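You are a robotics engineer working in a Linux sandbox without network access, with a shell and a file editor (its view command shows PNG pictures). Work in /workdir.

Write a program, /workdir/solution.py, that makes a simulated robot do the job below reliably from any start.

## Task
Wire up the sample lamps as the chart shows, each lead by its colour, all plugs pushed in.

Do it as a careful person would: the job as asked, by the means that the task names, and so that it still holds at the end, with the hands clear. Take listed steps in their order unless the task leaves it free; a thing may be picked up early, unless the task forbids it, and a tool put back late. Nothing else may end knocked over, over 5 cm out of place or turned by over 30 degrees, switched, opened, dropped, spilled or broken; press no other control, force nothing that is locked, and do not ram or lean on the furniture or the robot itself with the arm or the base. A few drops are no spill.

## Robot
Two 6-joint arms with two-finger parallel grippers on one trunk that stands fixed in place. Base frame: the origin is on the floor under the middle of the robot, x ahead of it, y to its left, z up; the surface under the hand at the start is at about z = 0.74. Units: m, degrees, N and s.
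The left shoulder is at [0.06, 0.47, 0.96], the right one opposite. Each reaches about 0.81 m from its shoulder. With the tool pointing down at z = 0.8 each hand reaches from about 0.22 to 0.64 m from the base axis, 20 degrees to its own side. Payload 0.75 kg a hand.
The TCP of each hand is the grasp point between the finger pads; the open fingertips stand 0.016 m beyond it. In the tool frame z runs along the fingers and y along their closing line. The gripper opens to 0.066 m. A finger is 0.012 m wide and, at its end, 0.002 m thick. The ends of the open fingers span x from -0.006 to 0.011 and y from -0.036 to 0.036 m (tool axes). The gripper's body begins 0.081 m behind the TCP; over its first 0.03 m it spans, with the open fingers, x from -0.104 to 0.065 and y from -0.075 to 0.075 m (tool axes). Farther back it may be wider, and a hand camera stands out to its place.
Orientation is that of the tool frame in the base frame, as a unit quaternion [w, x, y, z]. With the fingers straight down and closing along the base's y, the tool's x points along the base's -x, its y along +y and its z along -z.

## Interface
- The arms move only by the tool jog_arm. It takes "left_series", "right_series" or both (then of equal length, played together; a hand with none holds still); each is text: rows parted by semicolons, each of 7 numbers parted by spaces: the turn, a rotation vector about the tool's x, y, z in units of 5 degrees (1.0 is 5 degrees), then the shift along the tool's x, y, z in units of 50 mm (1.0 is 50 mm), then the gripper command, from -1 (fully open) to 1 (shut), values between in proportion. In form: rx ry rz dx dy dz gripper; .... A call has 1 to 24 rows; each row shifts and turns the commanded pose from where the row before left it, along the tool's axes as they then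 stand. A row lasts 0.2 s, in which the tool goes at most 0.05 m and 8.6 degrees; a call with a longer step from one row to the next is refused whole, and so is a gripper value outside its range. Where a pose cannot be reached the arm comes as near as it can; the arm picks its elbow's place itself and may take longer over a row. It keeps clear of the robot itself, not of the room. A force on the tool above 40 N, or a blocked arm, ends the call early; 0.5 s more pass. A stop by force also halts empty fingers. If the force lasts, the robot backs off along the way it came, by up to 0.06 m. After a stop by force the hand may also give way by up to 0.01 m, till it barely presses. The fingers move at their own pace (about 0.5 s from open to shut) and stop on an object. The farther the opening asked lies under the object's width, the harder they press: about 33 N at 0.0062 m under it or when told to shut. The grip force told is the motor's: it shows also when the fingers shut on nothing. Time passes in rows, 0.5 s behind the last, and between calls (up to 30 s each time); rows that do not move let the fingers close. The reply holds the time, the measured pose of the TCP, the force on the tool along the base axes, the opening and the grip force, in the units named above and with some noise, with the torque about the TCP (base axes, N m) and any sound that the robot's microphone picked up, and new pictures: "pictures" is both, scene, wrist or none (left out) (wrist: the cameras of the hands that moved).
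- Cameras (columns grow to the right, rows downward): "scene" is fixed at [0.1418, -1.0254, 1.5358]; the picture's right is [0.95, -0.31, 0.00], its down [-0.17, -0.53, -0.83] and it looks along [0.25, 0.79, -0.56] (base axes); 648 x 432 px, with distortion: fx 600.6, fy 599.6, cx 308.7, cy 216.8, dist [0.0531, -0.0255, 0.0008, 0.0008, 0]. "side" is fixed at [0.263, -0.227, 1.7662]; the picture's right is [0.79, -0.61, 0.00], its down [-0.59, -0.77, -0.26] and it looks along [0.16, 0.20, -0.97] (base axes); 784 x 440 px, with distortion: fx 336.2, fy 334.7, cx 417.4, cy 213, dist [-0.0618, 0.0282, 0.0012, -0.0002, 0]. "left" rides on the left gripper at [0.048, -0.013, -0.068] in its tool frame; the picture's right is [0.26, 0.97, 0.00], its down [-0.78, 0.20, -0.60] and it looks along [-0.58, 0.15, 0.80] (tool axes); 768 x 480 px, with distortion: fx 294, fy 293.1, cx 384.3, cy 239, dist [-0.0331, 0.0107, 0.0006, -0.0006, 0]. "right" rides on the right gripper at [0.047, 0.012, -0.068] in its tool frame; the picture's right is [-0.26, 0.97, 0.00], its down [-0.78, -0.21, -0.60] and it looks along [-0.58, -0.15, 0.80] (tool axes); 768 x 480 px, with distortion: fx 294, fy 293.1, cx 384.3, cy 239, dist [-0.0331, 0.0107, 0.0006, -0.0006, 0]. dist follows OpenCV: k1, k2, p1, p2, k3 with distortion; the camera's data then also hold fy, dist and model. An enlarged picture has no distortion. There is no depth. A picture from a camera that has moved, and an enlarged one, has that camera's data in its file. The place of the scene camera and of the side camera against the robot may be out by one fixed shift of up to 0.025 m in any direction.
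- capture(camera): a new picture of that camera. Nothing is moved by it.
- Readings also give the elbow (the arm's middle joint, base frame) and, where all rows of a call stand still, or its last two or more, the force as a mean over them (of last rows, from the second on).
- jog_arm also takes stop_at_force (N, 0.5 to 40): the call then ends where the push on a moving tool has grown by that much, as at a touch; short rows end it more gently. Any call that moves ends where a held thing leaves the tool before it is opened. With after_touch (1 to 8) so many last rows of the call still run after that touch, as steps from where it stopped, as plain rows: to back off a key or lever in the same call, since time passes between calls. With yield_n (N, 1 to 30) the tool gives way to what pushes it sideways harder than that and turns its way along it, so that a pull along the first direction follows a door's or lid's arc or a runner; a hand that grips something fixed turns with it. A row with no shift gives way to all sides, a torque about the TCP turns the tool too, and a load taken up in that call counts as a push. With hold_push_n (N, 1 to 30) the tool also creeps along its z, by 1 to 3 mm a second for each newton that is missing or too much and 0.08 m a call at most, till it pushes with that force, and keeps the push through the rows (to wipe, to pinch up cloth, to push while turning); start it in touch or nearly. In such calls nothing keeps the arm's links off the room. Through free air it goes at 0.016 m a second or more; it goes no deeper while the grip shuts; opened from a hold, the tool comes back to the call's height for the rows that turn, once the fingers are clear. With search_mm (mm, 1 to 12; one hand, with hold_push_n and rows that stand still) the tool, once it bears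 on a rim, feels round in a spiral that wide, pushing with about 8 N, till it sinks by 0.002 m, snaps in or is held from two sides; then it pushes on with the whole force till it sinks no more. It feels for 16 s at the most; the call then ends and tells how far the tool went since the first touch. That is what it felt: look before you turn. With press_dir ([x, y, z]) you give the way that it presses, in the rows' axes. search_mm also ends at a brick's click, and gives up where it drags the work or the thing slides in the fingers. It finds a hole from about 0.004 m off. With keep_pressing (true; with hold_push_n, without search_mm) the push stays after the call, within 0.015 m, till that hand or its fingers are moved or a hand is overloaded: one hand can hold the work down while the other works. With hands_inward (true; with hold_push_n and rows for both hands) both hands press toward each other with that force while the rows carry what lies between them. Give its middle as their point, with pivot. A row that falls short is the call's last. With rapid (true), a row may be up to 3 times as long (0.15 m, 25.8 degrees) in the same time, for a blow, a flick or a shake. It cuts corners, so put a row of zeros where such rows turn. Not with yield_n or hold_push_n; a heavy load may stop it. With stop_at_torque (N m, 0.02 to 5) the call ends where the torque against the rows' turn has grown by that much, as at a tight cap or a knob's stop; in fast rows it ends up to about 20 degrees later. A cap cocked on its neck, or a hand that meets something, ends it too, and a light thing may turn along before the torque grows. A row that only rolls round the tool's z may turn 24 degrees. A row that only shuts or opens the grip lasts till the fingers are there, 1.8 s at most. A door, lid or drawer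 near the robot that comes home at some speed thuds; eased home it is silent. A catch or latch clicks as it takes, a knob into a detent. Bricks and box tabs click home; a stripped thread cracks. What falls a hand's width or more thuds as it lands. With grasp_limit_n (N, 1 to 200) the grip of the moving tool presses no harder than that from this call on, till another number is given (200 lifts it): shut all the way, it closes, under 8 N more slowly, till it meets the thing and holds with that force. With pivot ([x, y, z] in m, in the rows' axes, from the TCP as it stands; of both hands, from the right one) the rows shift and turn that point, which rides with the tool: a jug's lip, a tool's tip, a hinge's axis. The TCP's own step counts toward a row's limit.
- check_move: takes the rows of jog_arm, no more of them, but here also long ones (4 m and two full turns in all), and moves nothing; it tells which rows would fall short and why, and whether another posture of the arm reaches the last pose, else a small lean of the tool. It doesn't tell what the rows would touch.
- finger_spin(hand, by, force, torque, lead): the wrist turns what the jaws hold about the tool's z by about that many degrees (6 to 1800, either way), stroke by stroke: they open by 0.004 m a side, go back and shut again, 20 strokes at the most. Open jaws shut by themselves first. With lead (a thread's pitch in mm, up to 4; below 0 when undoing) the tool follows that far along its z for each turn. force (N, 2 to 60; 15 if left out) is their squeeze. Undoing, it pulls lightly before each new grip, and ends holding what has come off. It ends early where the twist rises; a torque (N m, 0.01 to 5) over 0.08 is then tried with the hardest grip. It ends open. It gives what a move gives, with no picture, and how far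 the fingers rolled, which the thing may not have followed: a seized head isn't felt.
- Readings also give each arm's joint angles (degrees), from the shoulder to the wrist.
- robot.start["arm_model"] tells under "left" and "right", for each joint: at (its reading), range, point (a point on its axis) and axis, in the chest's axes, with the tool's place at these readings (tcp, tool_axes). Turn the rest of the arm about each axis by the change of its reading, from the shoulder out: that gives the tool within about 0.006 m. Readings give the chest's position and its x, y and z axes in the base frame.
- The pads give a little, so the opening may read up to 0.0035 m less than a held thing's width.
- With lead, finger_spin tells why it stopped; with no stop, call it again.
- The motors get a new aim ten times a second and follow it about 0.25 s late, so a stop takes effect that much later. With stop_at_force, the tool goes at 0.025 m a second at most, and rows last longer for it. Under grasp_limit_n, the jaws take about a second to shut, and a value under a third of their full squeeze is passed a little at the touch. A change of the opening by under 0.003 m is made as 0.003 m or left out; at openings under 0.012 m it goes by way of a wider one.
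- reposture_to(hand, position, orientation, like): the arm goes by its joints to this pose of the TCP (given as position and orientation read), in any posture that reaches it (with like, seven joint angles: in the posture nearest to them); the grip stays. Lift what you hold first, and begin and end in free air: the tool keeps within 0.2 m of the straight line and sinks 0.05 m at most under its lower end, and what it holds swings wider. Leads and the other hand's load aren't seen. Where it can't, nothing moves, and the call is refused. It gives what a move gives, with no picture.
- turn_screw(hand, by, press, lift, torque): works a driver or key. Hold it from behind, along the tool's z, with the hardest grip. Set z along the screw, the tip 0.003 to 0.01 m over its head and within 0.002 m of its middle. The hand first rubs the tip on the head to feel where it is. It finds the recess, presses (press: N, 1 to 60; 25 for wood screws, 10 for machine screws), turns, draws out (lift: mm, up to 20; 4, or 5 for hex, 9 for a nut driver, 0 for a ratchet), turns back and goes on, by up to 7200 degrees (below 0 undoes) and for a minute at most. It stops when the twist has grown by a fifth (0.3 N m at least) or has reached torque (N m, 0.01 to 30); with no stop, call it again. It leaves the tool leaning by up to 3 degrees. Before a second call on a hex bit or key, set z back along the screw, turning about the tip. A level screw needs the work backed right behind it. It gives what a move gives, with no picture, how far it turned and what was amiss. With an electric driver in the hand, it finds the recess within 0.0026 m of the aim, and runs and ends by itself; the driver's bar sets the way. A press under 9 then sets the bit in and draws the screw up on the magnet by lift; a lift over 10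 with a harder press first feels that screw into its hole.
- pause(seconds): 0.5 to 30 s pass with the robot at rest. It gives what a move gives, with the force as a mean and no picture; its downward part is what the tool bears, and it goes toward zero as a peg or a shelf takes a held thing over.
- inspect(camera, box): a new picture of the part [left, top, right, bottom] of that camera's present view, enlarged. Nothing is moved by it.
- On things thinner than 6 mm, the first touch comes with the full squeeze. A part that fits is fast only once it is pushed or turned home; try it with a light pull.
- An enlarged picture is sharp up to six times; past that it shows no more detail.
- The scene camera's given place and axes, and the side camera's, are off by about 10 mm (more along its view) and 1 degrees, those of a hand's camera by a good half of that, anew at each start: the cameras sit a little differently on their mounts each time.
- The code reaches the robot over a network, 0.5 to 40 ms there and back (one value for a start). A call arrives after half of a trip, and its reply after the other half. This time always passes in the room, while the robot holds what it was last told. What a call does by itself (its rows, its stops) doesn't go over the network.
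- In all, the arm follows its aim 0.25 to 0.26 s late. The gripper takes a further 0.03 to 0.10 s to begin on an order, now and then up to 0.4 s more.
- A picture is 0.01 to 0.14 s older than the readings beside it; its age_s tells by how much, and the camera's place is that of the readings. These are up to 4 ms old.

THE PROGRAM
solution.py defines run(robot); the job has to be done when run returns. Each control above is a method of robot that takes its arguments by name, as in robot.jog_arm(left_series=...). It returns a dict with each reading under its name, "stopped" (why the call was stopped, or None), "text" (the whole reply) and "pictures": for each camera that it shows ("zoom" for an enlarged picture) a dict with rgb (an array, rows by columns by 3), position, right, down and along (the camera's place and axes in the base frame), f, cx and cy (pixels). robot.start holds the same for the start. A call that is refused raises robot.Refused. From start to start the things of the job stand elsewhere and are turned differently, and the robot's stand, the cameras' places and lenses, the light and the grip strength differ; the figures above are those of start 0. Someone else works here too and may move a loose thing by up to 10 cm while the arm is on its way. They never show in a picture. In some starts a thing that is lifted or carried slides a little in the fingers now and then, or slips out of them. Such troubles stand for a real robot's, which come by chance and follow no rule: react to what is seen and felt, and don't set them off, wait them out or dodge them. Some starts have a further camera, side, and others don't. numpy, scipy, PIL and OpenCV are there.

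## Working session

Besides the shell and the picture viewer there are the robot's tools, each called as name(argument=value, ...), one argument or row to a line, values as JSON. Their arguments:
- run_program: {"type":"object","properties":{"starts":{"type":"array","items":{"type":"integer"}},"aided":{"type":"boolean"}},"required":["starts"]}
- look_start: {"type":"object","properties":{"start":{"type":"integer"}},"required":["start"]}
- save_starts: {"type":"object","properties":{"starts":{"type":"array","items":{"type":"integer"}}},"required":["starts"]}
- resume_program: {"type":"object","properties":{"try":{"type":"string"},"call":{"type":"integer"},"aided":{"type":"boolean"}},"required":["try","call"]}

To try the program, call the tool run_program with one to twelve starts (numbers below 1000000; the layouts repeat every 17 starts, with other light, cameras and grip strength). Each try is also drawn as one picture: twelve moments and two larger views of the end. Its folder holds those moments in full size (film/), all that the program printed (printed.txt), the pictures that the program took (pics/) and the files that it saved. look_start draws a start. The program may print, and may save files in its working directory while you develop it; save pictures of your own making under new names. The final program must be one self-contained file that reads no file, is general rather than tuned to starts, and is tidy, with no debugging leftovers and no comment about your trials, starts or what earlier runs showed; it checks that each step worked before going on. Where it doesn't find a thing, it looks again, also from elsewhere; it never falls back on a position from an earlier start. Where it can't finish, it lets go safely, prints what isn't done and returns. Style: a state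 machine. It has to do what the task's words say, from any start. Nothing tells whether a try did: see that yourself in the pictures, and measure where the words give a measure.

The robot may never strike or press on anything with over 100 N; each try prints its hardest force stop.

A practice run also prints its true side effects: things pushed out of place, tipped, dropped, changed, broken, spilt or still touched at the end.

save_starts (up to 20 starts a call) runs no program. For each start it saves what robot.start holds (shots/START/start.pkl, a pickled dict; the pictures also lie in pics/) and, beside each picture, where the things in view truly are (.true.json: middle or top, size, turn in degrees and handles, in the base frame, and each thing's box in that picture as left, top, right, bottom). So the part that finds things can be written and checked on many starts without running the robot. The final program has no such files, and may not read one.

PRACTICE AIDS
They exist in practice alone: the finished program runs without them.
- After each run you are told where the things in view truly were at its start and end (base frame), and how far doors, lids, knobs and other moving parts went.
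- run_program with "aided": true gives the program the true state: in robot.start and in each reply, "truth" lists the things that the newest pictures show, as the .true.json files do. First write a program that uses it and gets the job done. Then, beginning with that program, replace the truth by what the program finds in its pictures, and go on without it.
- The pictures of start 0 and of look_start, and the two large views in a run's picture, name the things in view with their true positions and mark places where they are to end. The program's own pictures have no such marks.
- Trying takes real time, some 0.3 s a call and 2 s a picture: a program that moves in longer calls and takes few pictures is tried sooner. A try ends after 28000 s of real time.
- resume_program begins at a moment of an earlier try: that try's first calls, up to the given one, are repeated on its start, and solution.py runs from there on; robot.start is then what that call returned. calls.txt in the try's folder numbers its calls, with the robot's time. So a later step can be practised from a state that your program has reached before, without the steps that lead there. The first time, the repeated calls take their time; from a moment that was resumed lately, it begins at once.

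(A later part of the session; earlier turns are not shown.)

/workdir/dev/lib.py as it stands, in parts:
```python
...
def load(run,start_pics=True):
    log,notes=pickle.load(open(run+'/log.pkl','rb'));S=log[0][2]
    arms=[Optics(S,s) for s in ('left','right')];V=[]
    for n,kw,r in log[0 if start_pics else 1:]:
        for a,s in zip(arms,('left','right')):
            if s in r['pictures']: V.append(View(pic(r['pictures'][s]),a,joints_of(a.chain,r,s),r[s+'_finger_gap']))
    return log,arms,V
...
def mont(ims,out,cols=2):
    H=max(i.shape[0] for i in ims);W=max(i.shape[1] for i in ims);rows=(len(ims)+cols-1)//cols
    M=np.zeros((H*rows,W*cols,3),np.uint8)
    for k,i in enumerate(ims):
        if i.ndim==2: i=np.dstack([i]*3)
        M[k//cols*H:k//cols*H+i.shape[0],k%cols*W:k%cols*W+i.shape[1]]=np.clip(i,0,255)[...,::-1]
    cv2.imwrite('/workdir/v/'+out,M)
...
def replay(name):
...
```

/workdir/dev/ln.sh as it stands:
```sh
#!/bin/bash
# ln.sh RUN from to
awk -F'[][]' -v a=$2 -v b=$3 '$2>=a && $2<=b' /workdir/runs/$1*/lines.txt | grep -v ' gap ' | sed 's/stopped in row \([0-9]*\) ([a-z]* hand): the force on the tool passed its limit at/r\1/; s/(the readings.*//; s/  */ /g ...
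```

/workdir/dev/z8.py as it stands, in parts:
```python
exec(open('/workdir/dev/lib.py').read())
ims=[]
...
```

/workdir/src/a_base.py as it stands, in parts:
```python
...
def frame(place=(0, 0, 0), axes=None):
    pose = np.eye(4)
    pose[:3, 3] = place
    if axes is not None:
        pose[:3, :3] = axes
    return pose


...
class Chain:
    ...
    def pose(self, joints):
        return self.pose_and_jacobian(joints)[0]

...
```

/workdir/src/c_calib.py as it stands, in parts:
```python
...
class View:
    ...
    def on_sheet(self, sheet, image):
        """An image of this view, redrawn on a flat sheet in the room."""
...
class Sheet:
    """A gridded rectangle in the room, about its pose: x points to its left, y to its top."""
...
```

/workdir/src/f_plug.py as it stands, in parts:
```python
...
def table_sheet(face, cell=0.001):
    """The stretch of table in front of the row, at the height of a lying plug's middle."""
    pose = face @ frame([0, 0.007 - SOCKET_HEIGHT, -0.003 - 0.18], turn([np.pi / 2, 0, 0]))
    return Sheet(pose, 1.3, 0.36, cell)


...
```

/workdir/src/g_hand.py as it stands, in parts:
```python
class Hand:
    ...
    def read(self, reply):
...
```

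```bash
cd /workdir && bash dev/ln.sh 019_start136 305 322;  bash dev/ln.sh 019_start138 318 345; bash dev/ln.sh 019_start149 376 390; python3 - <<'EOF'
import pickle,cv2,numpy as np
ims=[]
for r,i in (('136',314),('138',334),('138',377),('144',395),('149',388),('149',470)):
    log,_=pickle.load(open(f'/workdir/runs/019_start{r}/log.pkl','rb'))
    while not log[i][2]['pictures'] or (r=='144' and 'right' not in log[i][2]['pictures']): i-=1
    s,p=list(log[i][2]['pictures'].items())[0];im=cv2.imdecode(p['png'],1)[::-1,::-1,::-1][100:,100:668].copy();cv2.putText(im,f'{r}:{i} {s}',(5,20),0,0.6,(0,255,255),2);ims.append(im)
cv2.imwrite('/workdir/v/m1.png',cv2.resize(np.vstack([np.hstack(ims[:3]),np.hstack(ims[3:])]),None,fx=0.85,fy=0.85,interpolation=cv2.INTER_AREA))
EOF
```

```text
[305] push 14 L [0.1 0.1 0.2] [0.4 -0.8 0.1] [-12. 1.8 -4.9] True
[311] look 1/1 right yellow [442. -328.5 746.8] -13 -> 8 0.5
[314] TROUBLE APPROACH NotSeen('the plug where it lay')
[318] look 1/1 right yellow [441.3 -328.1 746.8] -13 -> 8 0.5
[321] TROUBLE APPROACH NotSeen('the plug where it lay')
[319] hover 0.6 [458.5 -383.1 746.9] 0.96
[322] grip 0.013 [-0.6 -3.4 -4.5] [48.5 57.6 44.7 59.5 41.5]
[323] TROUBLE CARRY Stopped('r19 40 N 
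[331] look 1/1 right yellow [457. -378.2 746.9] -53 -> 8 0.0
[334] hover 8.1 [456.9 -378.3 748.9] 1.0
[334] TROUBLE APPROACH NotSeen('the plug within reach')
[338] look 1/1 right yellow [456.3 -378. 746.9] -54 -> 8 0.0
[341] hover 8.0 [457.3 -378.3 748.9] 1.0
[341] TROUBLE APPROACH NotSeen('the plug within reach')
[345] look 1/1 right yellow [456.3 -377.9 746.9] -54 -> 8 0.0
[378] look 1/1 left red [496.7 54.1 747.5] -16 -> 3 0.4
[381] hover 27.9 [483. 51.4 763.6] 0.58
[381] TROUBLE APPROACH NotSeen('the plug within reach')
[385] look 1/1 left red [493.9 49.1 747.7] -8 -> 3 0.6
[388] TROUBLE APPROACH NotSeen('the plug where it lay')
```

View /workdir/v/m1.png

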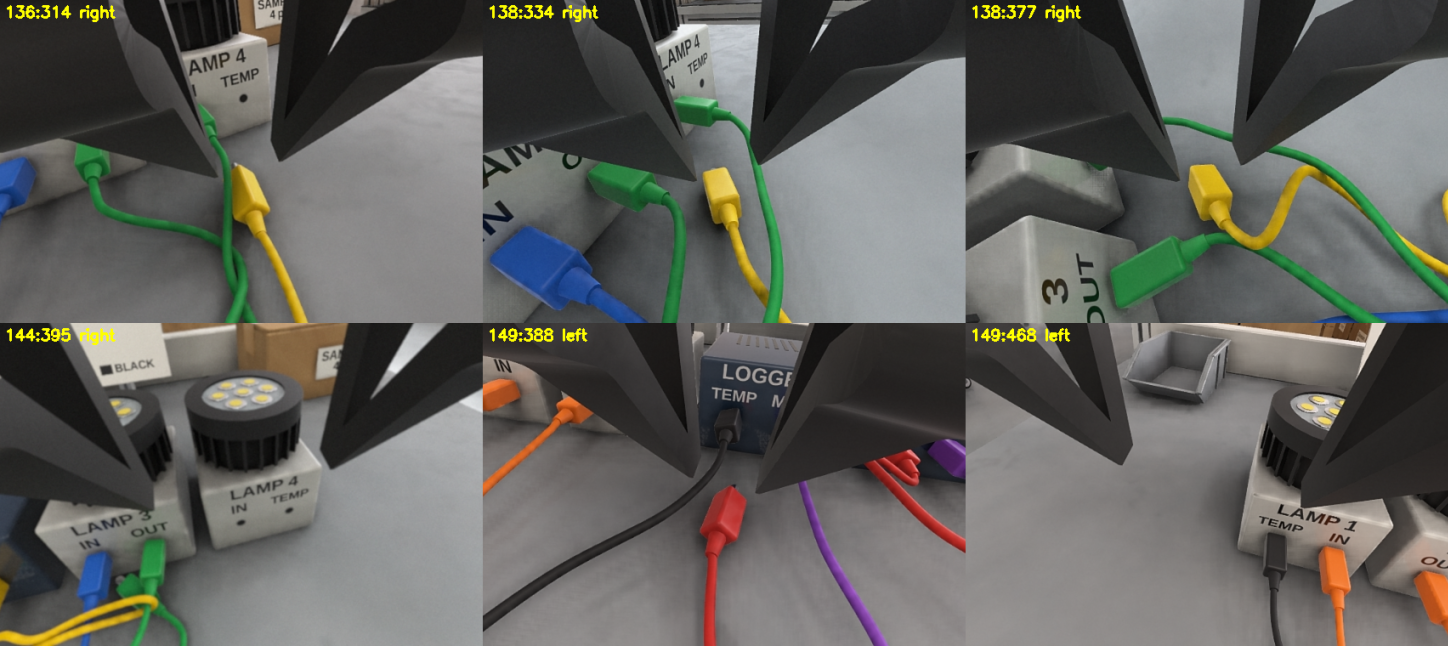

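```bash
cd /workdir && cat > dev/top.py <<'EOF'
# top.py RUN side first count : top-down views at each look
exec(open('/workdir/dev/lib.py').read())
import re
log,notes,row,wanted,sight,lines=replay(sys.argv[1]);side=sys.argv[2];ims=[]
sh=table_sheet(row.face,0.0016);sh=Sheet(sh.pose@frame([(0.2 if side=='left' else -0.2),0.045,0]),0.64,0.34,0.0016)
L=[l for l in lines if ' look ' in l and (side in l or 'ALL' in sys.argv)]
for l in L[int(sys.argv[3]):][:int(sys.argv[4])]:
    i=int(l[1:l.index(']')]);j=i
    while side not in log[j][2]['pictures']: j-=1
    s=sight(j);im=np.ascontiguousarray(s.on_sheet(sh,s.rgb))
    t=re.sub(r'\[[^\]]*\]','',l[l.index(']')+7:]).replace(side,'');cv2.putText(im,f'{i} {t}',(3,14),0,0.5,(255,255,0),1);ims.append(im)
mont(ims,'m1.png',3)
EOF
python3 dev/top.py 019_start144 right 0 12
```

```text
(no output)
```

View /workdir/v/m1.png

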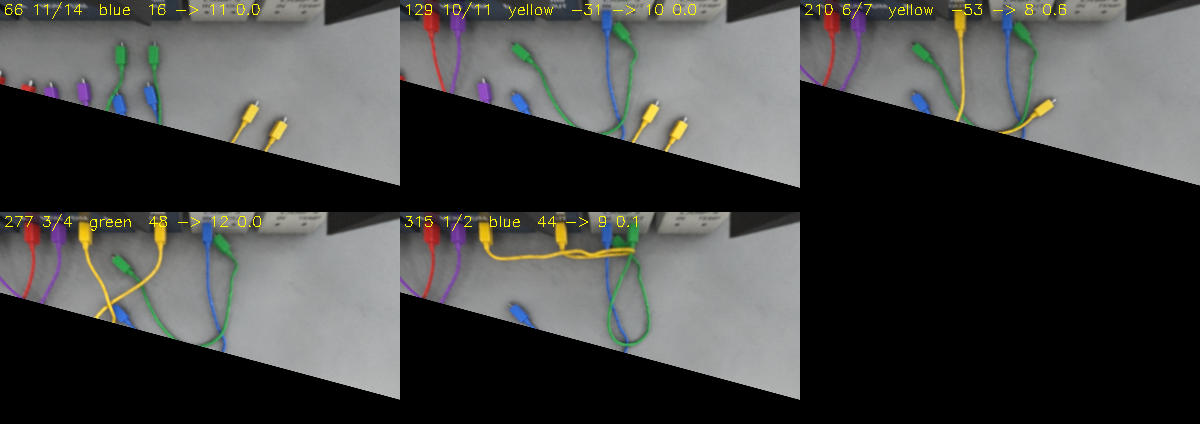

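```bash
cd /workdir && bash dev/ln.sh 019_start138 276 298; bash dev/ln.sh 019_start149 226 279 | grep -v 'push 1[49]'; bash dev/ln.sh 019_start149 338 352;  bash dev/ln.sh 019_start151 276 282; bash dev/ln.sh 019_start151 322 330; for r in runs/019*; do grep -h 'push.*True' $r/lines.txt | awk '{printf "%s%s ",$3,($4=="L"?"L":"")}'; echo; done
```

```text
[278] held [0.9 -0.4 0.5] [0.1 1.6 0.5] 0.93 0.93
[282] push enter [-6.3 0.3 -0.2] [0.1 -0. 0. ] [-11.1 -1. 3.7] False
[283] push 6 [-3.6 0.5 0. ] [0.1 -0. 0. ] [-20.2 -2.1 5.4] False
[284] push 14 [-2.2 0.4 -0.1] [0.5 0.1 -0.1] [-28. -2.4 3.7] False
[285] push 19 L [-0.1 0.3 0.6] [1. -0.4 0.3] [-22. -1.2 -6.5] False
[286] push 24 L [0.2 0.3 0.9] [0.7 -0.5 0.3] [-28.3 -4. -8.3] False
[287] push 28 L [0.5 0.2 1. ] [0.5 -0.6 0.2] [-35.7 -4.3 -8.9] False
[287] NO SNAP 13 28 -0.5
[289] withdrawn -0.0
[295] look 2/2 right blue [404.9 -224.6 746.8] -8 -> 11 0.0
[298] hover 0.6 [405.4 -224.6 746.5] 1.0
[229] held [0.7 0.1 0.1] [0. 1. 0.5] 0.87 0.87
[232] push enter [-6. -0.5 -0.9] [-0.1 0.2 -0.1] [-11.8 -3.1 2.9] False
[233] push 6 [-3.7 -0.2 -0.9] [-0. 0.5 -0. ] [-21. -2.8 1.3] False
[236] push 24 L [-0.3 0. -0.3] [-1.1 -0.4 -0.3] [-32.2 -1.9 -5.1] False
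[237] push 28 L [0.2 0.1 -0.1] [-1.4 -0.6 0. ] [-39.9 -4.2 -5.2] False
[237] NO SNAP 12 28 -0.2
[239] withdrawn 11.9
[242] held [-0.3 -0.1 -0.7] [-0.1 0.8 1.1] 0.71 0.71
[244] push enter [-5.3 -0.6 0.1] [0.3 0.2 0.1] [-13. -3.4 4.2] False
[245] push 6 [-2.7 -0.5 -0.1] [0.2 0.2 0.1] [-20. -3.8 2.9] False
[248] push 24 L [-0.1 -0.3 -0.2] [-0.3 -0.2 0.3] [-33. -5.9 -7.6] False
[249] push 28 L [0.8 -0.1 0.1] [-0.6 -0.3 0.6] [-33.8 -3.2 -6. ] False
[250] push 31 L [1.4 -0. 0.7] [-1.1 -0.7 0.7] [-36.4 -1.9 -8.2] False
[250] NO SNAP 12 31 -1.4
[252] withdrawn 8.7
[255] held [-0.5 -0.1 -0.8] [-0.1 1.1 1.4] 0.64 0.64
[257] push enter [-5.7 -0.5 1.8] [-0. 0.1 -0.2] [-12.1 -3.8 3.3] False
[258] push 6 [-3.7 -0.4 1.4] [-0.2 0.2 0. ] [-22.5 -4.4 3.9] False
[261] push 24 L [-0.6 0.1 2.2] [-1.1 -0.6 0.1] [-35.3 -2. -2. ] False
[262] TROUBLE PUSH Stopped('r4 40 N 
[263] withdrawn 12.0
[266] held [-0.7 -0.4 -0.7] [-0.1 1. 1.4] 0.64 0.64
[268] push enter L [-6.6 0.8 -3.5] [-0.1 0.3 0.1] [-11.7 -2.5 2.6] False
[269] push 6 [-6.3 0.9 -3.7] [-0.2 0.5 0.3] [-25.7 -3.9 6.7] False
[272] push 24 L [-0.3 1.4 -1.4] [1. -0.6 0.2] [-32.1 -0.9 3. ] False
[273] push 28 L [8.1 0.9 6.3] [1.7 -2.2 0.8] [-21.4 -0.3 -2.4] False
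[274] push 31 L [11. 0.6 8.2] [4.5 -1.4 1.6] [-22.2 -0.7 -10.7] False
[275] push 34 L [12.1 0.3 10.6] [0.2 -2.2 1. ] [-31.3 -4.2 -11.4] False
[276] push 34 L [11.4 0.9 10.3] [5.4 -0.1 2. ] [-28.9 -2. -11.4] False
[276] NO SNAP 12 34 -11.4
[278] withdrawn 2.2
[340] push enter [-6.8 -0.4 -0.8] [0. 0.2 -0.4] [-13.2 -10.6 6.4] False
[341] push 6 [-5.1 -0.4 -0.8] [-0.2 0.2 -0.2] [-18.6 -11.4 4.8] False
[342] push 14 L [-3.9 -0.4 -1. ] [0.4 0.5 0.3] [-14.7 0.8 -4.4] False
[343] push 19 L [-1.6 -0.2 0.3] [1.1 0.1 -0.2] [-14.9 3.3 -7.6] False
[344] push 24 L [-0.9 -0.2 0.4] [0.7 0.1 0.5] [-20.1 2.9 -7.2] False
[345] push 28 L [-0.7 -0.2 0.5] [0.7 0. 0.4] [-22.4 1.8 -9.4] False
[346] push 31 L [-0.5 -0.2 0.8] [0.5 -0. 0.4] [-24.2 -0.2 -6.2] False
[347] push 34 L [-0.5 -0.1 0.7] [0.3 0. 0.5] [-27.7 -1.4 -10.5] False
[348] push 34 L [-0.5 -0.2 0.8] [0.3 0.1 0.6] [-26.3 2.2 -10.8] False
[348] NO SNAP 6 34 0.5
[350] withdrawn 1.1
[278] hover 0.7 [430.7 -237.9 746.9] 1.0
[281] TROUBLE GRASP Stopped('r1 40 N 
[322] push enter [-7.4 1.1 -0.7] [-0.3 0.1 0.1] [-10.3 -10.9 4.4] False
[323] push 6 L [-5.9 0.6 -0.2] [-0.1 0.3 0.8] [-13.1 -7.9 -5.2] False
[324] push 14 L [-3.2 0.6 0.2] [0.4 0.2 0.8] [-14.9 1.2 -5.7] False
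[325] push 19 L [-2.1 0.7 0.4] [0.4 0.1 0.8] [-22.7 -1.4 -5.7] False
[326] push 24 L [-1.4 0.5 0.7] [0.4 -0.4 0.9] [-26. -1.4 -5.9] False
[327] push 28 L [-1.2 0.5 0.7] [0.3 -0.4 1. ] [-27.3 -0.7 -6.2] False
[328] TROUBLE PUSH Stopped('r4 40 N 
[329] withdrawn 1.6
14L 19L 14 19L 14 19L 14L 19L 19L 14L 14 19L 14L 
19L 19L 19L 14 14L 14 14L 14L 14L 19L 19L 19L 
14L 14 14 14 14 14 14 14 19L 14L 14L 24L 14 14L 
14 24L 19L 14 14 19L 19L 24L 19L 14 14 14 14L 
19L 19L 24L 19L 14 19L 24L 28L 19L 14L 19L 
14 19L 14 14 19L 19L 14L 19L 14 19L 19L 28L 19L 
```

```bash
cd /workdir && ls && wc -l src/* && cat src/a_base.py src/f_plug.py
```

```text
__pycache__
dev
pics
runs
shots
solution.py
src
start0
v
  122 src/a_base.py
  186 src/c_calib.py
  166 src/d_row.py
   49 src/e_chart.py
  233 src/f_plug.py
  147 src/g_hand.py
  117 src/h_plan.py
  283 src/i_states.py
 1303 total
from collections import Counter
from contextlib import suppress
from dataclasses import dataclass
from enum import Enum, auto
from itertools import combinations, product

import cv2
import numpy as np
from scipy.optimize import least_squares
from scipy.sparse import coo_matrix
from scipy.sparse.csgraph import connected_components
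from scipy.spatial.transform import Rotation

inv = np.linalg.inv
norm = np.linalg.norm

TABLE_Z = 0.74
SOCKET_HEIGHT = 0.03
HUES = {'red': (-25, 13, 0.08), 'orange': (13, 39, 0.08), 'yellow': (39, 80, 0.08),
        'green': (80, 180, 0.06), 'blue': (180, 245, 0.3), 'purple': (245, 320, 0.08)}
LYING_SPREAD = (6, 6, 0.7, 3, 2, 15)
TILTED_SPREAD = (6, 6, 5, 8, 10, 15)
HELD_SPREAD = (0.7, 0.5, 0.7, 1, 1.5, 1)
SLID_SPREAD = (3, 0.5, 3, 1, 6, 1)
SEATED_SPREAD = (1.5, 1, 1, 8, 2, 2)
JOINTS = [0, 1, 3, 4, 5, 6]
FINGERTIP = (0.0035, 0.0, 0.016)
FINGER = np.array([[-1.3, 0, 16], [8.5, 0, 16], [8.5, 1.3, 16], [-1.3, 1.3, 16],
                   [-32, 2, -80], [16, 3, -56], [12, 70, -56], [-32, 130, -60]]) / 1000
FINGER_EDGES = np.array([[[-4.45, 0.72, 6], [-1.3, 0, 16]], [[-1.3, 0, 16], [8.5, 0, 16]],
                         [[8.5, 1.3, 16], [8.7, 8.4, 8]]]) / 1000


class NotSeen(Exception):
    """Something that is needed does not show in the pictures."""


class Stopped(Exception):
    """A move did not reach its end."""


def turn(vector):
    """Rotation matrix of a rotation vector."""
    return cv2.Rodrigues(np.asarray(vector, float))[0]


def turn_vector(matrix):
    return Rotation.from_matrix(matrix).as_rotvec()


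def frame(place=(0, 0, 0), axes=None):
    pose = np.eye(4)
    pose[:3, 3] = place
    if axes is not None:
        pose[:3, :3] = axes
    return pose


def twist(step):
    return frame(step[:3], turn(step[3:]))


def carry(pose, points):
    return np.asarray(points) @ pose[:3, :3].T + pose[:3, 3]


def heading(place, yaw=0.0, roll=0.0):
    """Frame whose x points level at that yaw and which is rolled about it (degrees)."""
    return frame(place, turn([0, 0, np.radians(yaw)]) @ turn([np.radians(roll), 0, 0]))


def tool_pose(place, yaw=0.0, pitch=0.0, roll=0.0):
    """Fingers down, then tipped forward by pitch (degrees)."""
    down = turn([0, -np.radians(pitch), 0]) @ np.diag([-1.0, 1.0, -1.0])
    return heading(place, yaw, roll) @ frame(axes=down)


def pose_gap(goal, pose):
    """Shift and turn from pose to goal, in base axes."""
    return np.r_[goal[:3, 3] - pose[:3, 3], turn_vector(goal[:3, :3] @ pose[:3, :3].T)]


def camera_pose(picture):
    axes = np.array([picture['right'], picture['down'], picture['along']]).T
    return frame(picture['position'], Rotation.from_matrix(axes).as_matrix())


class Chain:
    """Kinematics of one arm, from its joints to the TCP."""

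    def __init__(self, start, side):
        model, chest = start['arm_model'][side], np.round(start['chest position'], 3)
        self.rest = np.radians(model['at'])[JOINTS]
        self.limits = np.radians(model['range'])[JOINTS]
        self.points = np.array(model['point'])[JOINTS] + chest
        self.axes = np.array(model['axis'])[JOINTS]
        self.axes /= norm(self.axes, axis=1)[:, None]
        axes = Rotation.from_matrix(np.array(model['tool_axes']).T).as_matrix()
        self.tool = frame(model['tcp'] + chest, axes)

    def pose_and_jacobian(self, joints):
        pose, points, axes = np.eye(4), [], []
        for point, axis, angle in zip(self.points, self.axes, joints - self.rest):
            points.append(carry(pose, point))
            axes.append(pose[:3, :3] @ axis)
            rotation = turn(axis * angle)
            pose = pose @ frame(point - rotation @ point, rotation)
        pose = pose @ self.tool
        return pose, np.hstack([np.cross(axes, pose[:3, 3] - np.array(points)), axes]).T

    def pose(self, joints):
        return self.pose_and_jacobian(joints)[0]

    def solve(self, goal, joints):
        for _ in range(40):
            pose, jacobian = self.pose_and_jacobian(joints)
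            gap = pose_gap(goal, pose)
            if np.abs(gap).max() < 1e-6:
                break
            step = np.linalg.solve(jacobian.T @ jacobian + 1e-6 * np.eye(6), jacobian.T @ gap)
            joints = joints + step * min(1, 0.3 / np.abs(step).max())
        return joints


def ring_at(x, radius):
    angles = np.linspace(0, 2 * np.pi, 20, endpoint=False)
    return np.c_[np.full(20, x), radius * np.cos(angles), radius * np.sin(angles)]


def rounded_box(half, radius):
    bulges = np.array(list(product(range(3), repeat=3))[1:], float)
    corner = half - radius + radius * bulges / norm(bulges, axis=1)[:, None]
    return np.vstack([corner * signs for signs in product((1, -1), repeat=3)])


BODY = rounded_box(np.array([0.014, 0.007, 0.007]), 0.0015)
BOOT = np.vstack([ring_at(-0.014, 0.0042), ring_at(-0.025, 0.0029)])
CORD = np.vstack([ring_at(-0.025, 0.0026), ring_at(-0.038, 0.003)])


class Sight(View):
    """A view of the table in front of the row, sorted into the leads' colours."""

    def __init__(self, picture, optics, joints, opening, white):
        super().__init__(picture, optics, joints, opening)
        self.image = blur(np.float32(self.rgb / white), 0.7)
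        self.clear = np.pad(self.free(0.001)[4:-4, 4:-4], 4)
        value, span = self.image.max(2), round(0.04 * self.lens[0, 0] / (self.eye[2] - TABLE_Z))
        light = cv2.morphologyEx(value, cv2.MORPH_CLOSE, np.ones((span, span)))
        self.shares = colour_shares(self.image, np.clip(light, 0.6, 1.05))
        self.tints = {**self.shares, 'black': -np.log(value + 0.05) - 2 * np.ptp(self.image, axis=2) / (value + 0.05)}

    def shows(self, points):
        """Which of these points are in the picture and clear of the fingers."""
        return sample(self.clear, self.project(points)[None])[0] > 0

    def others(self, colour):
        """How much each pixel is of any lead colour but this one."""
        return np.max([share for name, share in self.shares.items() if name != colour], 0)

    def silhouette(self, pose, parts=(BODY, BOOT), project=None, shape=None):
        mask = np.zeros(shape or self.clear.shape, np.uint8)
        for part in parts:
            corners = (project or self.project)(carry(pose, part))
            cv2.fillConvexPoly(mask, cv2.convexHull(np.int32(corners * 16)), 1, shift=4)
        return mask

    def outline(self, pose):
        """Points on the plug (its own frame) that form its outline here, and the outline's normals."""
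        parts = BODY, BOOT, CORD
        corners = [np.float32(self.project(carry(pose, part))) for part in parts]
        orders = [cv2.convexHull(pixels, returnPoints=False).ravel() for pixels in corners]
        hulls = [pixels[order] for pixels, order in zip(corners, orders)]
        scale = self.lens[0, 0] / norm(pose[:3, 3] - self.eye)
        points, normals = [], []
        for k in (0, 1):
            loop = np.r_[orders[k], orders[k][0]]
            sides = np.diff(corners[k][loop], axis=0)
            way = np.r_[0, np.cumsum(norm(sides, axis=1))]
            stations = np.interp(np.arange(0, way[-1], 0.001 * scale), way, np.arange(len(loop)))
            side, part = stations.astype(int), stations[:, None] % 1
            along = parts[k][loop[side]] * (1 - part) + parts[k][loop[side + 1]] * part
            others = hulls[:k] + hulls[k + 1:]
            shown = [all(cv2.pointPolygonTest(hull, tuple(pixel), True) < -0.0006 * scale for hull in others)
                     for pixel in self.project(carry(pose, along))]
            points.append(along[shown])
            normals.append((sides[side][:, ::-1] * [1, -1] / norm(sides[side], axis=1)[:, None])[shown])
        return np.vstack(points), np.vstack(normals), scale

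    def edges(self, pose, colour, reach):
        """The unhidden outline points, their normals, and where along these the colour ends (metres)."""
        points, normals, scale = self.outline(pose)
        steps = np.arange(0, max(2.5, reach * scale) + 2, 0.5)
        steps = np.r_[-steps[:0:-1], steps]
        lines = self.project(carry(pose, points))[:, None] + steps[:, None] * normals[:, None]
        tint, tone = sample(self.tints[colour], lines), sample(self.image, lines)
        edge = norm(tone[:, 6:-2] - tone[:, 2:-6], axis=2) * np.clip(tint[:, :-8] - tint[:, 8:], 0, 1)
        strength, steps = edge.max(1), steps[4:-4]
        top = np.maximum(edge - 0.6 * strength[:, None], 0) * (np.abs(steps - steps[edge.argmax(1), None]) < 2.5)
        ends = np.where(strength > 0.03, top @ steps / (top.sum(1) + 1e-9) / scale, np.inf)
        shown = self.shows(carry(pose, points))
        return points[shown], normals[shown] / scale, ends[shown], (0.0004 if colour == 'black' else 0.0002) + 0.3 / scale


class Plug:
    """A plug's pose (x toward its pin), fitted to its outline in one or more sights."""

    def __init__(self, colour, sights, guess, spread, reach=0.004):
        self.colour, change = colour, np.zeros(6)
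        prior = np.r_[np.array(spread[:3]) / 1000, np.radians(spread[3:])] ** -2.0
        for reach in np.geomspace(reach, 0.0007, 6):
            found = [sight.edges(guess @ twist(change), colour, reach) for sight in sights]
            ends = np.concatenate([edges[2] for edges in found])
            noise = np.concatenate([np.full(len(edges[2]), edges[3]) for edges in found])
            seen = np.isfinite(ends)

            def across(trial):
                pose = guess @ twist(trial)
                return np.concatenate([(sight.project(carry(pose, points)) * normals).sum(1)
                                       for sight, (points, normals, *_) in zip(sights, found)])

            target = across(change) + np.where(seen, ends, 0)
            for _ in range(3):
                miss = across(change) - target
                jacobian = np.array([(across(change + 1e-5 * step) - target - miss) / 1e-5 for step in np.eye(6)])
                weight = seen / (1 + (miss / (0.25 * reach + noise / 2)) ** 2) / (2 * noise) ** 2
                change = change - np.linalg.solve(jacobian * weight @ jacobian.T + np.diag(prior),
                                                  jacobian @ (weight * miss) + prior * change)
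        self.pose, self.change = guess @ twist(change), change
        inside = np.concatenate([sample(sight.others(colour), sight.project(carry(self.pose, points * 0.85))[None])[0]
                                 if len(points) else [] for sight, (points, *_) in zip(sights, found)])
        agrees = seen & (np.abs(miss) < 1.5 * noise)
        self.fit = agrees.sum() / max(np.sum(agrees | (inside < 0.5)), 45)
        DBG['edges']=found #DEV

    @property
    def place(self):
        return self.pose[:3, 3]

    @property
    def yaw(self):
        return np.degrees(np.arctan2(self.pose[1, 0], self.pose[0, 0]))

    @property
    def level(self):
        """The pose without its roll, and without a tilt too small to be sure of."""
        rise = np.arcsin(self.pose[2, 0])
        return heading(self.place, self.yaw) @ twist([0, 0, 0, 0, -rise * (abs(rise) > 0.1), 0])


def best_plug(colour, sight, guesses, spread):
    return max((Plug(colour, [sight], guess, spread) for guess in guesses), key=lambda plug: plug.fit)


def between_pads(pose):
    """A plug's pose in the hand's frame, squared up by the pads."""
    along = pose[:3, 0] * [1, 0, 1] / norm(pose[::2, 0])
    across = np.array([0, np.sign(pose[1, 1]), 0])
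    return frame(pose[:3, 3] * [1, 0, 1], np.c_[along, across, np.cross(along, across)])


def table_sheet(face, cell=0.001):
    """The stretch of table in front of the row, at the height of a lying plug's middle."""
    pose = face @ frame([0, 0.007 - SOCKET_HEIGHT, -0.003 - 0.18], turn([np.pi / 2, 0, 0]))
    return Sheet(pose, 1.3, 0.36, cell)


def table_white(views, face):
    """The table's colour in these views of one camera."""
    sheet = table_sheet(face, 0.005)
    places = sheet.places()
    near = (places[..., 0] > face[0, 3] - 0.2) & (np.abs(places[..., 1]) < 0.4)
    return np.median(np.vstack([view.on_sheet(sheet, view.rgb)[near & (view.detail(sheet) > 300)] for view in views]), 0)


def best_match(sight, sheet, mask, spot):
    """Score, pose and silhouette of the lying plug that best explains a colour mask near a cell."""
    def to_window(points):
        drop = (sheet.pose[2, 3] - sight.eye[2]) / (points[:, 2:] - sight.eye[2])
        return sheet.cells(sight.eye + (points - sight.eye) * drop) - spot + 45

    window, best = cv2.getRectSubPix(mask, (115, 115), tuple(map(float, spot))), (-np.inf,)
    for yaw in range(0, 360, 10):
        plug = sight.silhouette(heading(sheet.place(spot), yaw), (BODY, BOOT, CORD), to_window, (91, 91))
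        halo = cv2.dilate(plug, np.ones((7, 7))) - plug
        score = cv2.matchTemplate(window, np.float32((plug - 0.6 * halo) / plug.sum()), cv2.TM_CCORR)
        _, top, _, corner = cv2.minMaxLoc(score)
        best = max(best, (top, yaw, corner))
    return best[0], heading(sheet.place(spot + best[2] - 12), best[1])


def find_lying(sight, face, colours, seated):
    """The plugs of these colours that lie on the table in a sight; seated plugs' poses are left out."""
    sheet, plugs = table_sheet(face), []
    clear = sight.clear.copy()
    for pose in seated:
        clear &= 1 - sight.silhouette(pose @ np.diag([1.1, 1.15, 1.15, 1]))
    for colour in colours:
        mask = sight.on_sheet(sheet, sight.shares[colour] * clear)
        bridged = cv2.morphologyEx(mask, cv2.MORPH_CLOSE, np.uint8(radii(5, 1) < 5.3))
        mask = np.maximum(mask, bridged * (sight.on_sheet(sheet, sight.others(colour)) + mask > 0.4))
        cores = cv2.distanceTransform(np.pad(np.uint8(mask > 0.5)[1:-1, 1:-1], 1), cv2.DIST_L2, 3)
        cores[cv2.dilate(cores, np.ones((31, 31))) > 20] = 0
        for _ in range(10):
            bulk = blur(np.minimum(cores, 7) ** 2, 4)
            if cores.max() < 4.5:
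                break
            spot = np.array(cv2.minMaxLoc(bulk * (cores >= 4.5))[3])
            score, pose = best_match(sight, sheet, mask, spot)
            cv2.circle(cores, tuple(map(int, spot)), 8, 0, -1)
            if score > 0.58 and sight.shows(carry(pose, [[-0.028, 0, 0], [0, 0, 0], [0.014, 0, 0]])).all():
                plug = best_plug(colour, sight, (pose, pose @ heading([0, 0, 0], 180)), LYING_SPREAD)
                plug.score=score #DEV
                if plug.fit > 0.62 and all(norm(plug.place - other.place) > 0.011 for other in plugs):
                    plugs.append(plug)
                    cores *= 1 - sight.on_sheet(sheet, sight.silhouette(plug.pose))
    return plugs


def refit_lying(sight, face, plug, seated):
    """A plug's pose from a close sight, also if it has been moved or rests on a cord."""
    near = sorted(find_lying(sight, face, [plug.colour], seated), key=lambda other: norm(other.place - plug.place))
    flat = Plug(plug.colour, [sight], heading([*plug.place[:2], table_sheet(face).pose[2, 3]], plug.yaw), LYING_SPREAD)
    if near and (flat.fit < 0.5 or norm(near[0].place - plug.place) < 0.015):
        flat = near[0]
    raised = Plug(plug.colour, [sight], flat.pose, TILTED_SPREAD)
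    best = raised if raised.change[2] > 0.002 and raised.fit > flat.fit + 0.1 else flat
    if best.fit < 0.5:
        raise NotSeen('the plug where it lay')
    return best


def refit_held(sight, colour, held):
    """A held plug's pose in the fingertips' frame: about as before, unless the sight shows that it has slid."""
    tip = sight.tcp @ frame(FINGERTIP)
    if colour != 'black':
        sight.clear = sight.free(0.001, [np.sign(sight.optics.mount[1, 3])])
    plug = Plug(colour, [sight], tip @ held, HELD_SPREAD, reach=0.002)
    first=plug #DEV
    if plug.fit < 0.6:
        slides = product((-0.007, 0, 0.007), (0.004, 0, -0.005), (-0.3, 0, 0.3))
        slid = best_plug(colour, sight, [plug.pose @ twist([x, 0, z, 0, tilt, 0]) for x, z, tilt in slides], SLID_SPREAD)
        pixels = norm(sight.project(carry(slid.pose, BODY)) - sight.project(carry(plug.pose, BODY)), axis=1).mean()
        if pixels > 4 and slid.fit > plug.fit + 0.15:
            plug = slid
    d=inv(tip@held)@plug.pose;say('  held',d[:3,3]*1000,np.degrees(turn_vector(d[:3,:3])),round(first.fit,2),round(plug.fit,2),level=2) #DEV
    NOTES.append(('held',None,len(REC.log)-1,colour,tip@held,plug.pose)) #DEV
    return between_pads(inv(tip) @ plug.pose)


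def shows_seated(sights, colour, home):
    """Whether one of the sights shows a plug of that colour at this pose."""
    plug = max((Plug(colour, [sight], home, SEATED_SPREAD, reach=0.002) for sight in sights), key=lambda plug: plug.fit)
    DBG['plug']=plug #DEV
    return plug.fit > 0.37 and plug.change[0] > -0.003
```

```bash
cd /workdir && cat src/g_hand.py src/h_plan.py
```

```text
class Hand:
    """One arm. Its poses are those of the point between the fingertips, where that truly is."""

    TIP = frame(FINGERTIP)
    FRICTION = np.radians([0.12, 0.15, 0.4, 0.16, 0.21, 0.16])
    FRICTION_BY_LEVER = np.radians([0, 1.8, 0, 0, 0, 0])
    SAG_BY_LEVER = np.radians([0, 3.0, 1.0, 2.8, 1.5, 0])
    STIFFNESS = np.degrees([3.0, 3.0, 5.0, 0.7, 1.5, 0.7])

    def __init__(self, robot, side):
        self.robot, self.side, self.sign = robot, side, 1 if side == 'left' else -1
        self.optics = Optics(robot.start, side)
        self.chain, self.white, self.snapped = self.optics.chain, None, False
        self.read(robot.start)
        self.command, self.grip, self.bias, self.adrift = self.joints, -1.0, np.zeros(6), True

    def read(self, reply):
        w, x, y, z = reply[self.side + '_orientation']
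        tcp = frame(reply[self.side + '_position'], Rotation.from_quat([x, y, z, w]).as_matrix())
        self.joints = self.chain.solve(tcp, np.radians(reply[self.side + '_joint angles'])[JOINTS])
        self.opening = reply[self.side + '_finger_gap']
        self.force = np.array(reply[self.side + '_wrist_force'])
        self.snapped |= 'snap' in str(reply.get('heard'))
        if reply.get('heard') and reply['heard']!='snap': say('HEARD',reply['heard']) #DEV

    @property
    def pose(self):
        return self.pose_at(self.joints)

    @property
    def holds_plug(self):
        return self.grip == 1 and 0.0105 < self.opening < 0.0145

    def pose_at(self, joints):
        return self.optics.base @ self.chain.pose(joints + self.optics.offsets) @ self.TIP

    def joints_for(self, pose, near):
        """The joint angles for a pose that lie nearest to the given ones."""
        tcp = inv(self.optics.base) @ pose @ inv(self.TIP)
        x, y, _ = tcp[:3, 3] - self.chain.points[0]
        joints = self.chain.solve(tcp, np.r_[np.arctan2(-self.sign * y, x), np.radians([20, 110, 0, 40, 20])])
        flipped = self.chain.solve(tcp, joints + [0, 0, 0, np.pi, -2 * joints[4], np.pi])
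        both = (np.array([joints, flipped]) - self.optics.offsets + np.pi) % (2 * np.pi) - np.pi
        low, high = self.chain.limits.T
        allowed = [angles for angles in both if np.minimum(angles - low, high - angles).min() > np.radians(2)]
        if not allowed or norm(pose_gap(tcp, self.chain.pose(joints))) > 1e-4:
            raise Stopped('out of reach')
        return min(allowed, key=lambda angles: norm(angles - near))

    def lead(self, joints, ways):
        """How far the command has to lead the joints, against weight and friction, to turn them in those ways."""
        lever = self.chain.pose_and_jacobian(joints)[1][2]
        return ways * (self.FRICTION + self.FRICTION_BY_LEVER * np.abs(lever)) + self.SAG_BY_LEVER * lever + self.bias

    def send(self, commands, **options):
        """Take the commanded pose through these joint angles."""
        rows, last = [], self.command
        for joints in commands:
            whole = pose_gap(self.chain.pose(joints), self.chain.pose(last))
            parts = int(max(norm(whole[:3]) / 0.045, np.degrees(norm(whole[3:])) / 8)) + 1
            poses = [self.chain.pose(between) for between in np.linspace(last, joints, parts + 1)]
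            for step in map(np.matmul, map(inv, poses), poses[1:]):
                row = *np.degrees(turn_vector(step[:3, :3])) / 5, *step[:3, 3] / 0.05, self.grip
                rows.append(' '.join(f'{value:.5f}' for value in row))
            last = joints
        q0=self.joints #DEV
        for first in range(0, len(rows), 24):
            reply = self.robot.jog_arm(**{self.side + '_series': '; '.join(rows[first:first + 24])}, **options)
            self.read(reply)
            if first+24>=len(rows) or reply['stopped']: NOTES.append(('send',self.side,len(REC.log)-1,q0,self.joints,last,self.bias)) #DEV
            if reply['stopped']:
                self.command, self.adrift = self.joints + self.lead(self.joints, 0), True
                raise Stopped(reply['stopped'])
        self.command = last
        return reply

    def route(self, start, end, pace):
        """Joint angles along a straight line of the fingertips that ends slowly, the wrist's joints turning evenly."""
        here, there = self.pose_at(start)[:3, 3], self.pose_at(end)[:3, 3]
        count = int(1.5 * max(norm(there - here), 0.2 * np.abs(end - start).max()) / pace) + 2
        route = []
        for share in np.sin(np.linspace(0, np.pi / 2, count + 1)[1:-1]):
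            joints, place = start + share * (end - start), here + share * (there - here)
            for _ in range(3):
                jacobian = self.chain.pose_and_jacobian(joints + self.optics.offsets)[1]
                joints[:3] += np.linalg.solve(jacobian[:3, :3], place - self.pose_at(joints)[:3, 3])
            route.append(joints)
        return route + [end]

    def glide(self, *poses, pace):
        """Go through poses at no more than pace (metres a row). Returns what the joints fall short by."""
        route = [self.joints]
        for pose in poses:
            route += self.route(route[-1], self.joints_for(pose, route[-1]), pace)
        commands = [joints + self.lead(joints, np.sign(joints - last)) for last, joints in zip(route, route[1:])]
        self.send(commands + commands[-1:])
        return route[-1] - self.joints

    def move(self, *poses, pace=0.04, within=np.inf):
        """Glide through free air, learn from what is left over, and settle on the last pose."""
        for _ in range(3):
            self.bias = np.clip(self.bias + 0.7 * self.glide(*poses, pace=pace), -0.02, 0.02)
            poses, gap = poses[-1:], pose_gap(poses[-1], self.pose)
            if within<1: say('   gap',gap[:3]*1000,np.degrees(gap[3:]),level=3) #DEV
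            if norm(gap * [1, 1, 1, 0.04, 0.04, 0.04]) < within:
                break

    def push(self, pose, force):
        """Aim so far beyond a pose close by that the soft joints bear on the fingertips with that force.

        The friction of shoulder and elbow counts toward the robot's force limit. Where that would be reached,
        these two stand still, and the waist and the wrist do the pushing.
        """
        jacobian = self.chain.pose_and_jacobian(self.joints + self.optics.offsets)[1]
        jacobian[:3] += np.cross(jacobian[3:].T, self.pose[:3, :3] @ FINGERTIP).T
        gap, torques = pose_gap(pose, self.pose), jacobian[:3].T @ force
        weights, free = np.array([1, 1, 1, 0.02, 0.06, 0.06]), np.ones(6)
        ways = np.sign(np.linalg.lstsq(jacobian, np.r_[force, 0, 0, 0], rcond=0.01)[0])
        friction = (self.lead(self.joints, ways) - self.lead(self.joints, 0)) * self.STIFFNESS * [0, 1, 1, 0, 0, 0]
        if norm(np.linalg.solve(jacobian.T, torques + friction)[:3]) > 33:
            free[1:3] = 0
        step = np.linalg.lstsq(weights[:, None] * jacobian * free, weights * gap, rcond=1e-4)[0]
        if not free.all():
            ways = np.sign(step) * free + [0, -0.4, 0, 0, 0, 0]
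        DBG['free']=free.all() #DEV
        command = self.joints + step + self.lead(self.joints, ways) + torques / self.STIFFNESS
        self.send([*np.linspace(self.command, command, 4)[1:], command])

    def set_opening(self, opening):
        self.grip = float(np.clip(1 - opening / 0.033, -1, 1))
        self.send([self.command])

    def set_posture(self, pose):
        """Go to a pose in free air by the joints, which also makes the commanded pose known."""
        joints = self.joints_for(pose, self.chain.rest)
        tcp = self.chain.pose(joints)
        x, y, z, w = Rotation.from_matrix(tcp[:3, :3]).as_quat().tolist()
        self.read(self.robot.reposture_to(hand=self.side, position=tcp[:3, 3].tolist(), orientation=[w, x, y, z],
                                          like=np.insert(np.degrees(joints), 2, 0).tolist()))
        self.command, self.bias, self.adrift = joints, np.zeros(6), False

    def look(self):
        reply = self.send([self.command], pictures='wrist')
        taken = reply['pictures'][self.side], self.optics, self.joints, self.opening
        return View(*taken) if self.white is None else Sight(*taken, self.white)


HOME = 0.0135
GRIP_PLACE = np.array([-0.002, 0, -0.0025])
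INSERTING = (22, 0), (16, 0), (25, 10), (25, 18), (30, 24), (36, 24)
HAND_HULL = np.array([(x, y, -0.097) for x in np.linspace(-0.107, 0.062, 8) for y in np.linspace(-0.075, 0.075, 7)]
                     + [(x * (0.005 - 0.3 * z), y * (0.016 - 0.45 * z), z)
                        for x, y, z in product((1, -1), (1, -1), np.linspace(-0.097, 0, 6))])


@dataclass
class Job:
    """Take a plug to a socket or, with no socket, lay it down. Fingers: the hand's pose in the plug's frame."""

    cost: float
    hand: Hand
    plug: Plug
    fingers: np.ndarray
    target: np.ndarray = None
    socket: int = None


def cheapest(jobs):
    return min((job for job in jobs if job and np.isfinite(job.cost)), key=lambda job: job.cost, default=None)


def seat(row, socket, roll=0.0, out=0.0):
    """Pose of a plug that is home in a socket, or that far out."""
    return heading(row.places[socket], row.yaw, roll) @ frame([-HOME - out, 0, 0])


def strain(hand, row, pose):
    """How awkward a pose is for an arm; infinite if it is out of reach or too near the units."""
    hull = carry(pose, HAND_HULL)
    if np.any((row.before(hull) < 0.003) & (hull[:, 2] < row.table + 0.105)):
        return np.inf
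    try:
        _, shoulder, _, forearm, wrist, _ = np.degrees(hand.joints_for(pose, hand.chain.rest))
    except Stopped:
        return np.inf
    return (max(shoulder - 47, 0) ** 2 + max(18 - abs(wrist), 0) ** 2) / 100 + max(abs(forearm) - 70, 0) / 30


def insertions(hands, row, plug, socket):
    """The ways for one hand to take a plug to a socket; rolling the plug about its pin lengthens the reach."""
    for hand, (pitch, roll) in product(hands, INSERTING):
        target, fingers = seat(row, socket, -hand.sign * roll), tool_pose(GRIP_PLACE, 0, pitch)
        cost = strain(hand, row, target @ fingers) + roll / 30 + abs(pitch - 22) / 30
        if np.isfinite(cost):
            yield Job(cost + strain(hand, row, plug.level @ fingers), hand, plug, fingers, target, socket)


def liftings(hands, row, plug):
    """The ways to take a plug only to lay it down where it is handier."""
    for hand, yaw, pitch, roll in product(hands, (0, 10, -10), (15, 0, -20), (0, 15, -15)):
        fingers = tool_pose(GRIP_PLACE, yaw, pitch, roll)
        cost = 5 + (abs(yaw) + abs(roll)) / 10 + abs(pitch - 15) / 30
        yield Job(cost + strain(hand, row, plug.level @ fingers), hand, plug, fingers)


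def handy_spot(hands, row, job, socket, others):
    """A free spot where the job's hand can lay the plug and the socket's hand can take it."""
    fingers = tool_pose(GRIP_PLACE, 0, 25)
    taker = min(hands, key=lambda hand: -hand.sign * row.places[socket, 1])
    spots = []
    for out, aside in product(np.arange(0.06, 0.19, 0.03), np.arange(-0.2, 0.21, 0.02)):
        spot = seat(row, socket, out=out) @ frame([0, aside, 0.007 - SOCKET_HEIGHT])
        gaps = np.array([norm((spot[:3, 3] - other.place) * [0.5, 1, 0]) for other in others])
        cost = 10 * np.exp(-(gaps / 0.025) ** 2).sum() + 5 * np.hypot(out, aside)
        spots.append((cost + strain(job.hand, row, spot @ job.fingers) + strain(taker, row, spot @ fingers), spot))
    return min(spots, key=lambda item: item[0])[1]


def distance_to_line(point, start, end):
    way, offset = (end - start)[:2], (point - start)[:2]
    return norm(offset - way * np.clip(offset @ way / (way @ way), 0, 1))


def burying(row, plug, socket, others):
    """About how many other plugs will lie under this one or its cord once it is in the socket."""
    start, bend = seat(row, socket)[:3, 3], seat(row, socket, out=0.05)[:3, 3]
    end = carry(plug.level, [-0.08, 0, 0])
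    gaps = np.array([min(distance_to_line(other.place, start, bend), distance_to_line(other.place, bend, end))
                     for other in others])
    return np.exp(-(gaps / 0.025) ** 2).sum()


def choose_job(hands, row, lying, empty, failures):
    """The next job: an easy one that buries few other plugs and has not just failed."""
    choices = []
    for colour in sorted(set(empty.values())):
        sockets = sorted(socket for socket in empty if empty[socket] == colour)
        plugs = sorted((plug for plug in lying if plug.colour == colour), key=lambda plug: -plug.place[1])
        for plug, socket in zip(plugs, sockets) if len(plugs) == len(sockets) else product(plugs, sockets):
            job = cheapest(insertions(hands, row, plug, socket))
            if job is None or job.cost > 5:
                job = cheapest([job, *liftings(hands, row, plug)])
            if job:
                others = [other for other in lying if other is not plug]
                rank = 0.2 * job.cost + burying(row, plug, socket, others) + 2 * norm(row.places[socket] - plug.place)
                choices.append((rank + 0.5 * failures[colour], job, socket, others))
    if not choices:
        return None
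    _, job, socket, others = min(choices, key=lambda choice: choice[0])
    if job.socket is None:
        job.target = handy_spot(hands, row, job, socket, others)
    return job


def clearest_grip(sight, plug, fingers):
    """The fingers, moved along the plug to where they come down on the least of other things."""
    things = np.max(list(sight.shares.values()), 0) * (1 - sight.silhouette(plug.pose))
    sweep = np.array(list(product(np.linspace(-0.007, 0.007, 6), (-0.014, -0.011, 0.011, 0.014), (0, -0.006, -0.012))))
    options = [frame([along, 0, 0]) @ fingers for along in (0, -0.0025, 0.0025, -0.005, 0.005)]
    clutter = [sample(things, sight.project(carry(plug.level @ option, sweep))[None]).mean() for option in options]
    DBG['clutter']=np.array(clutter)*100 #DEV
    return options[np.argmin(clutter + 0.01 * np.arange(len(options)))]
```

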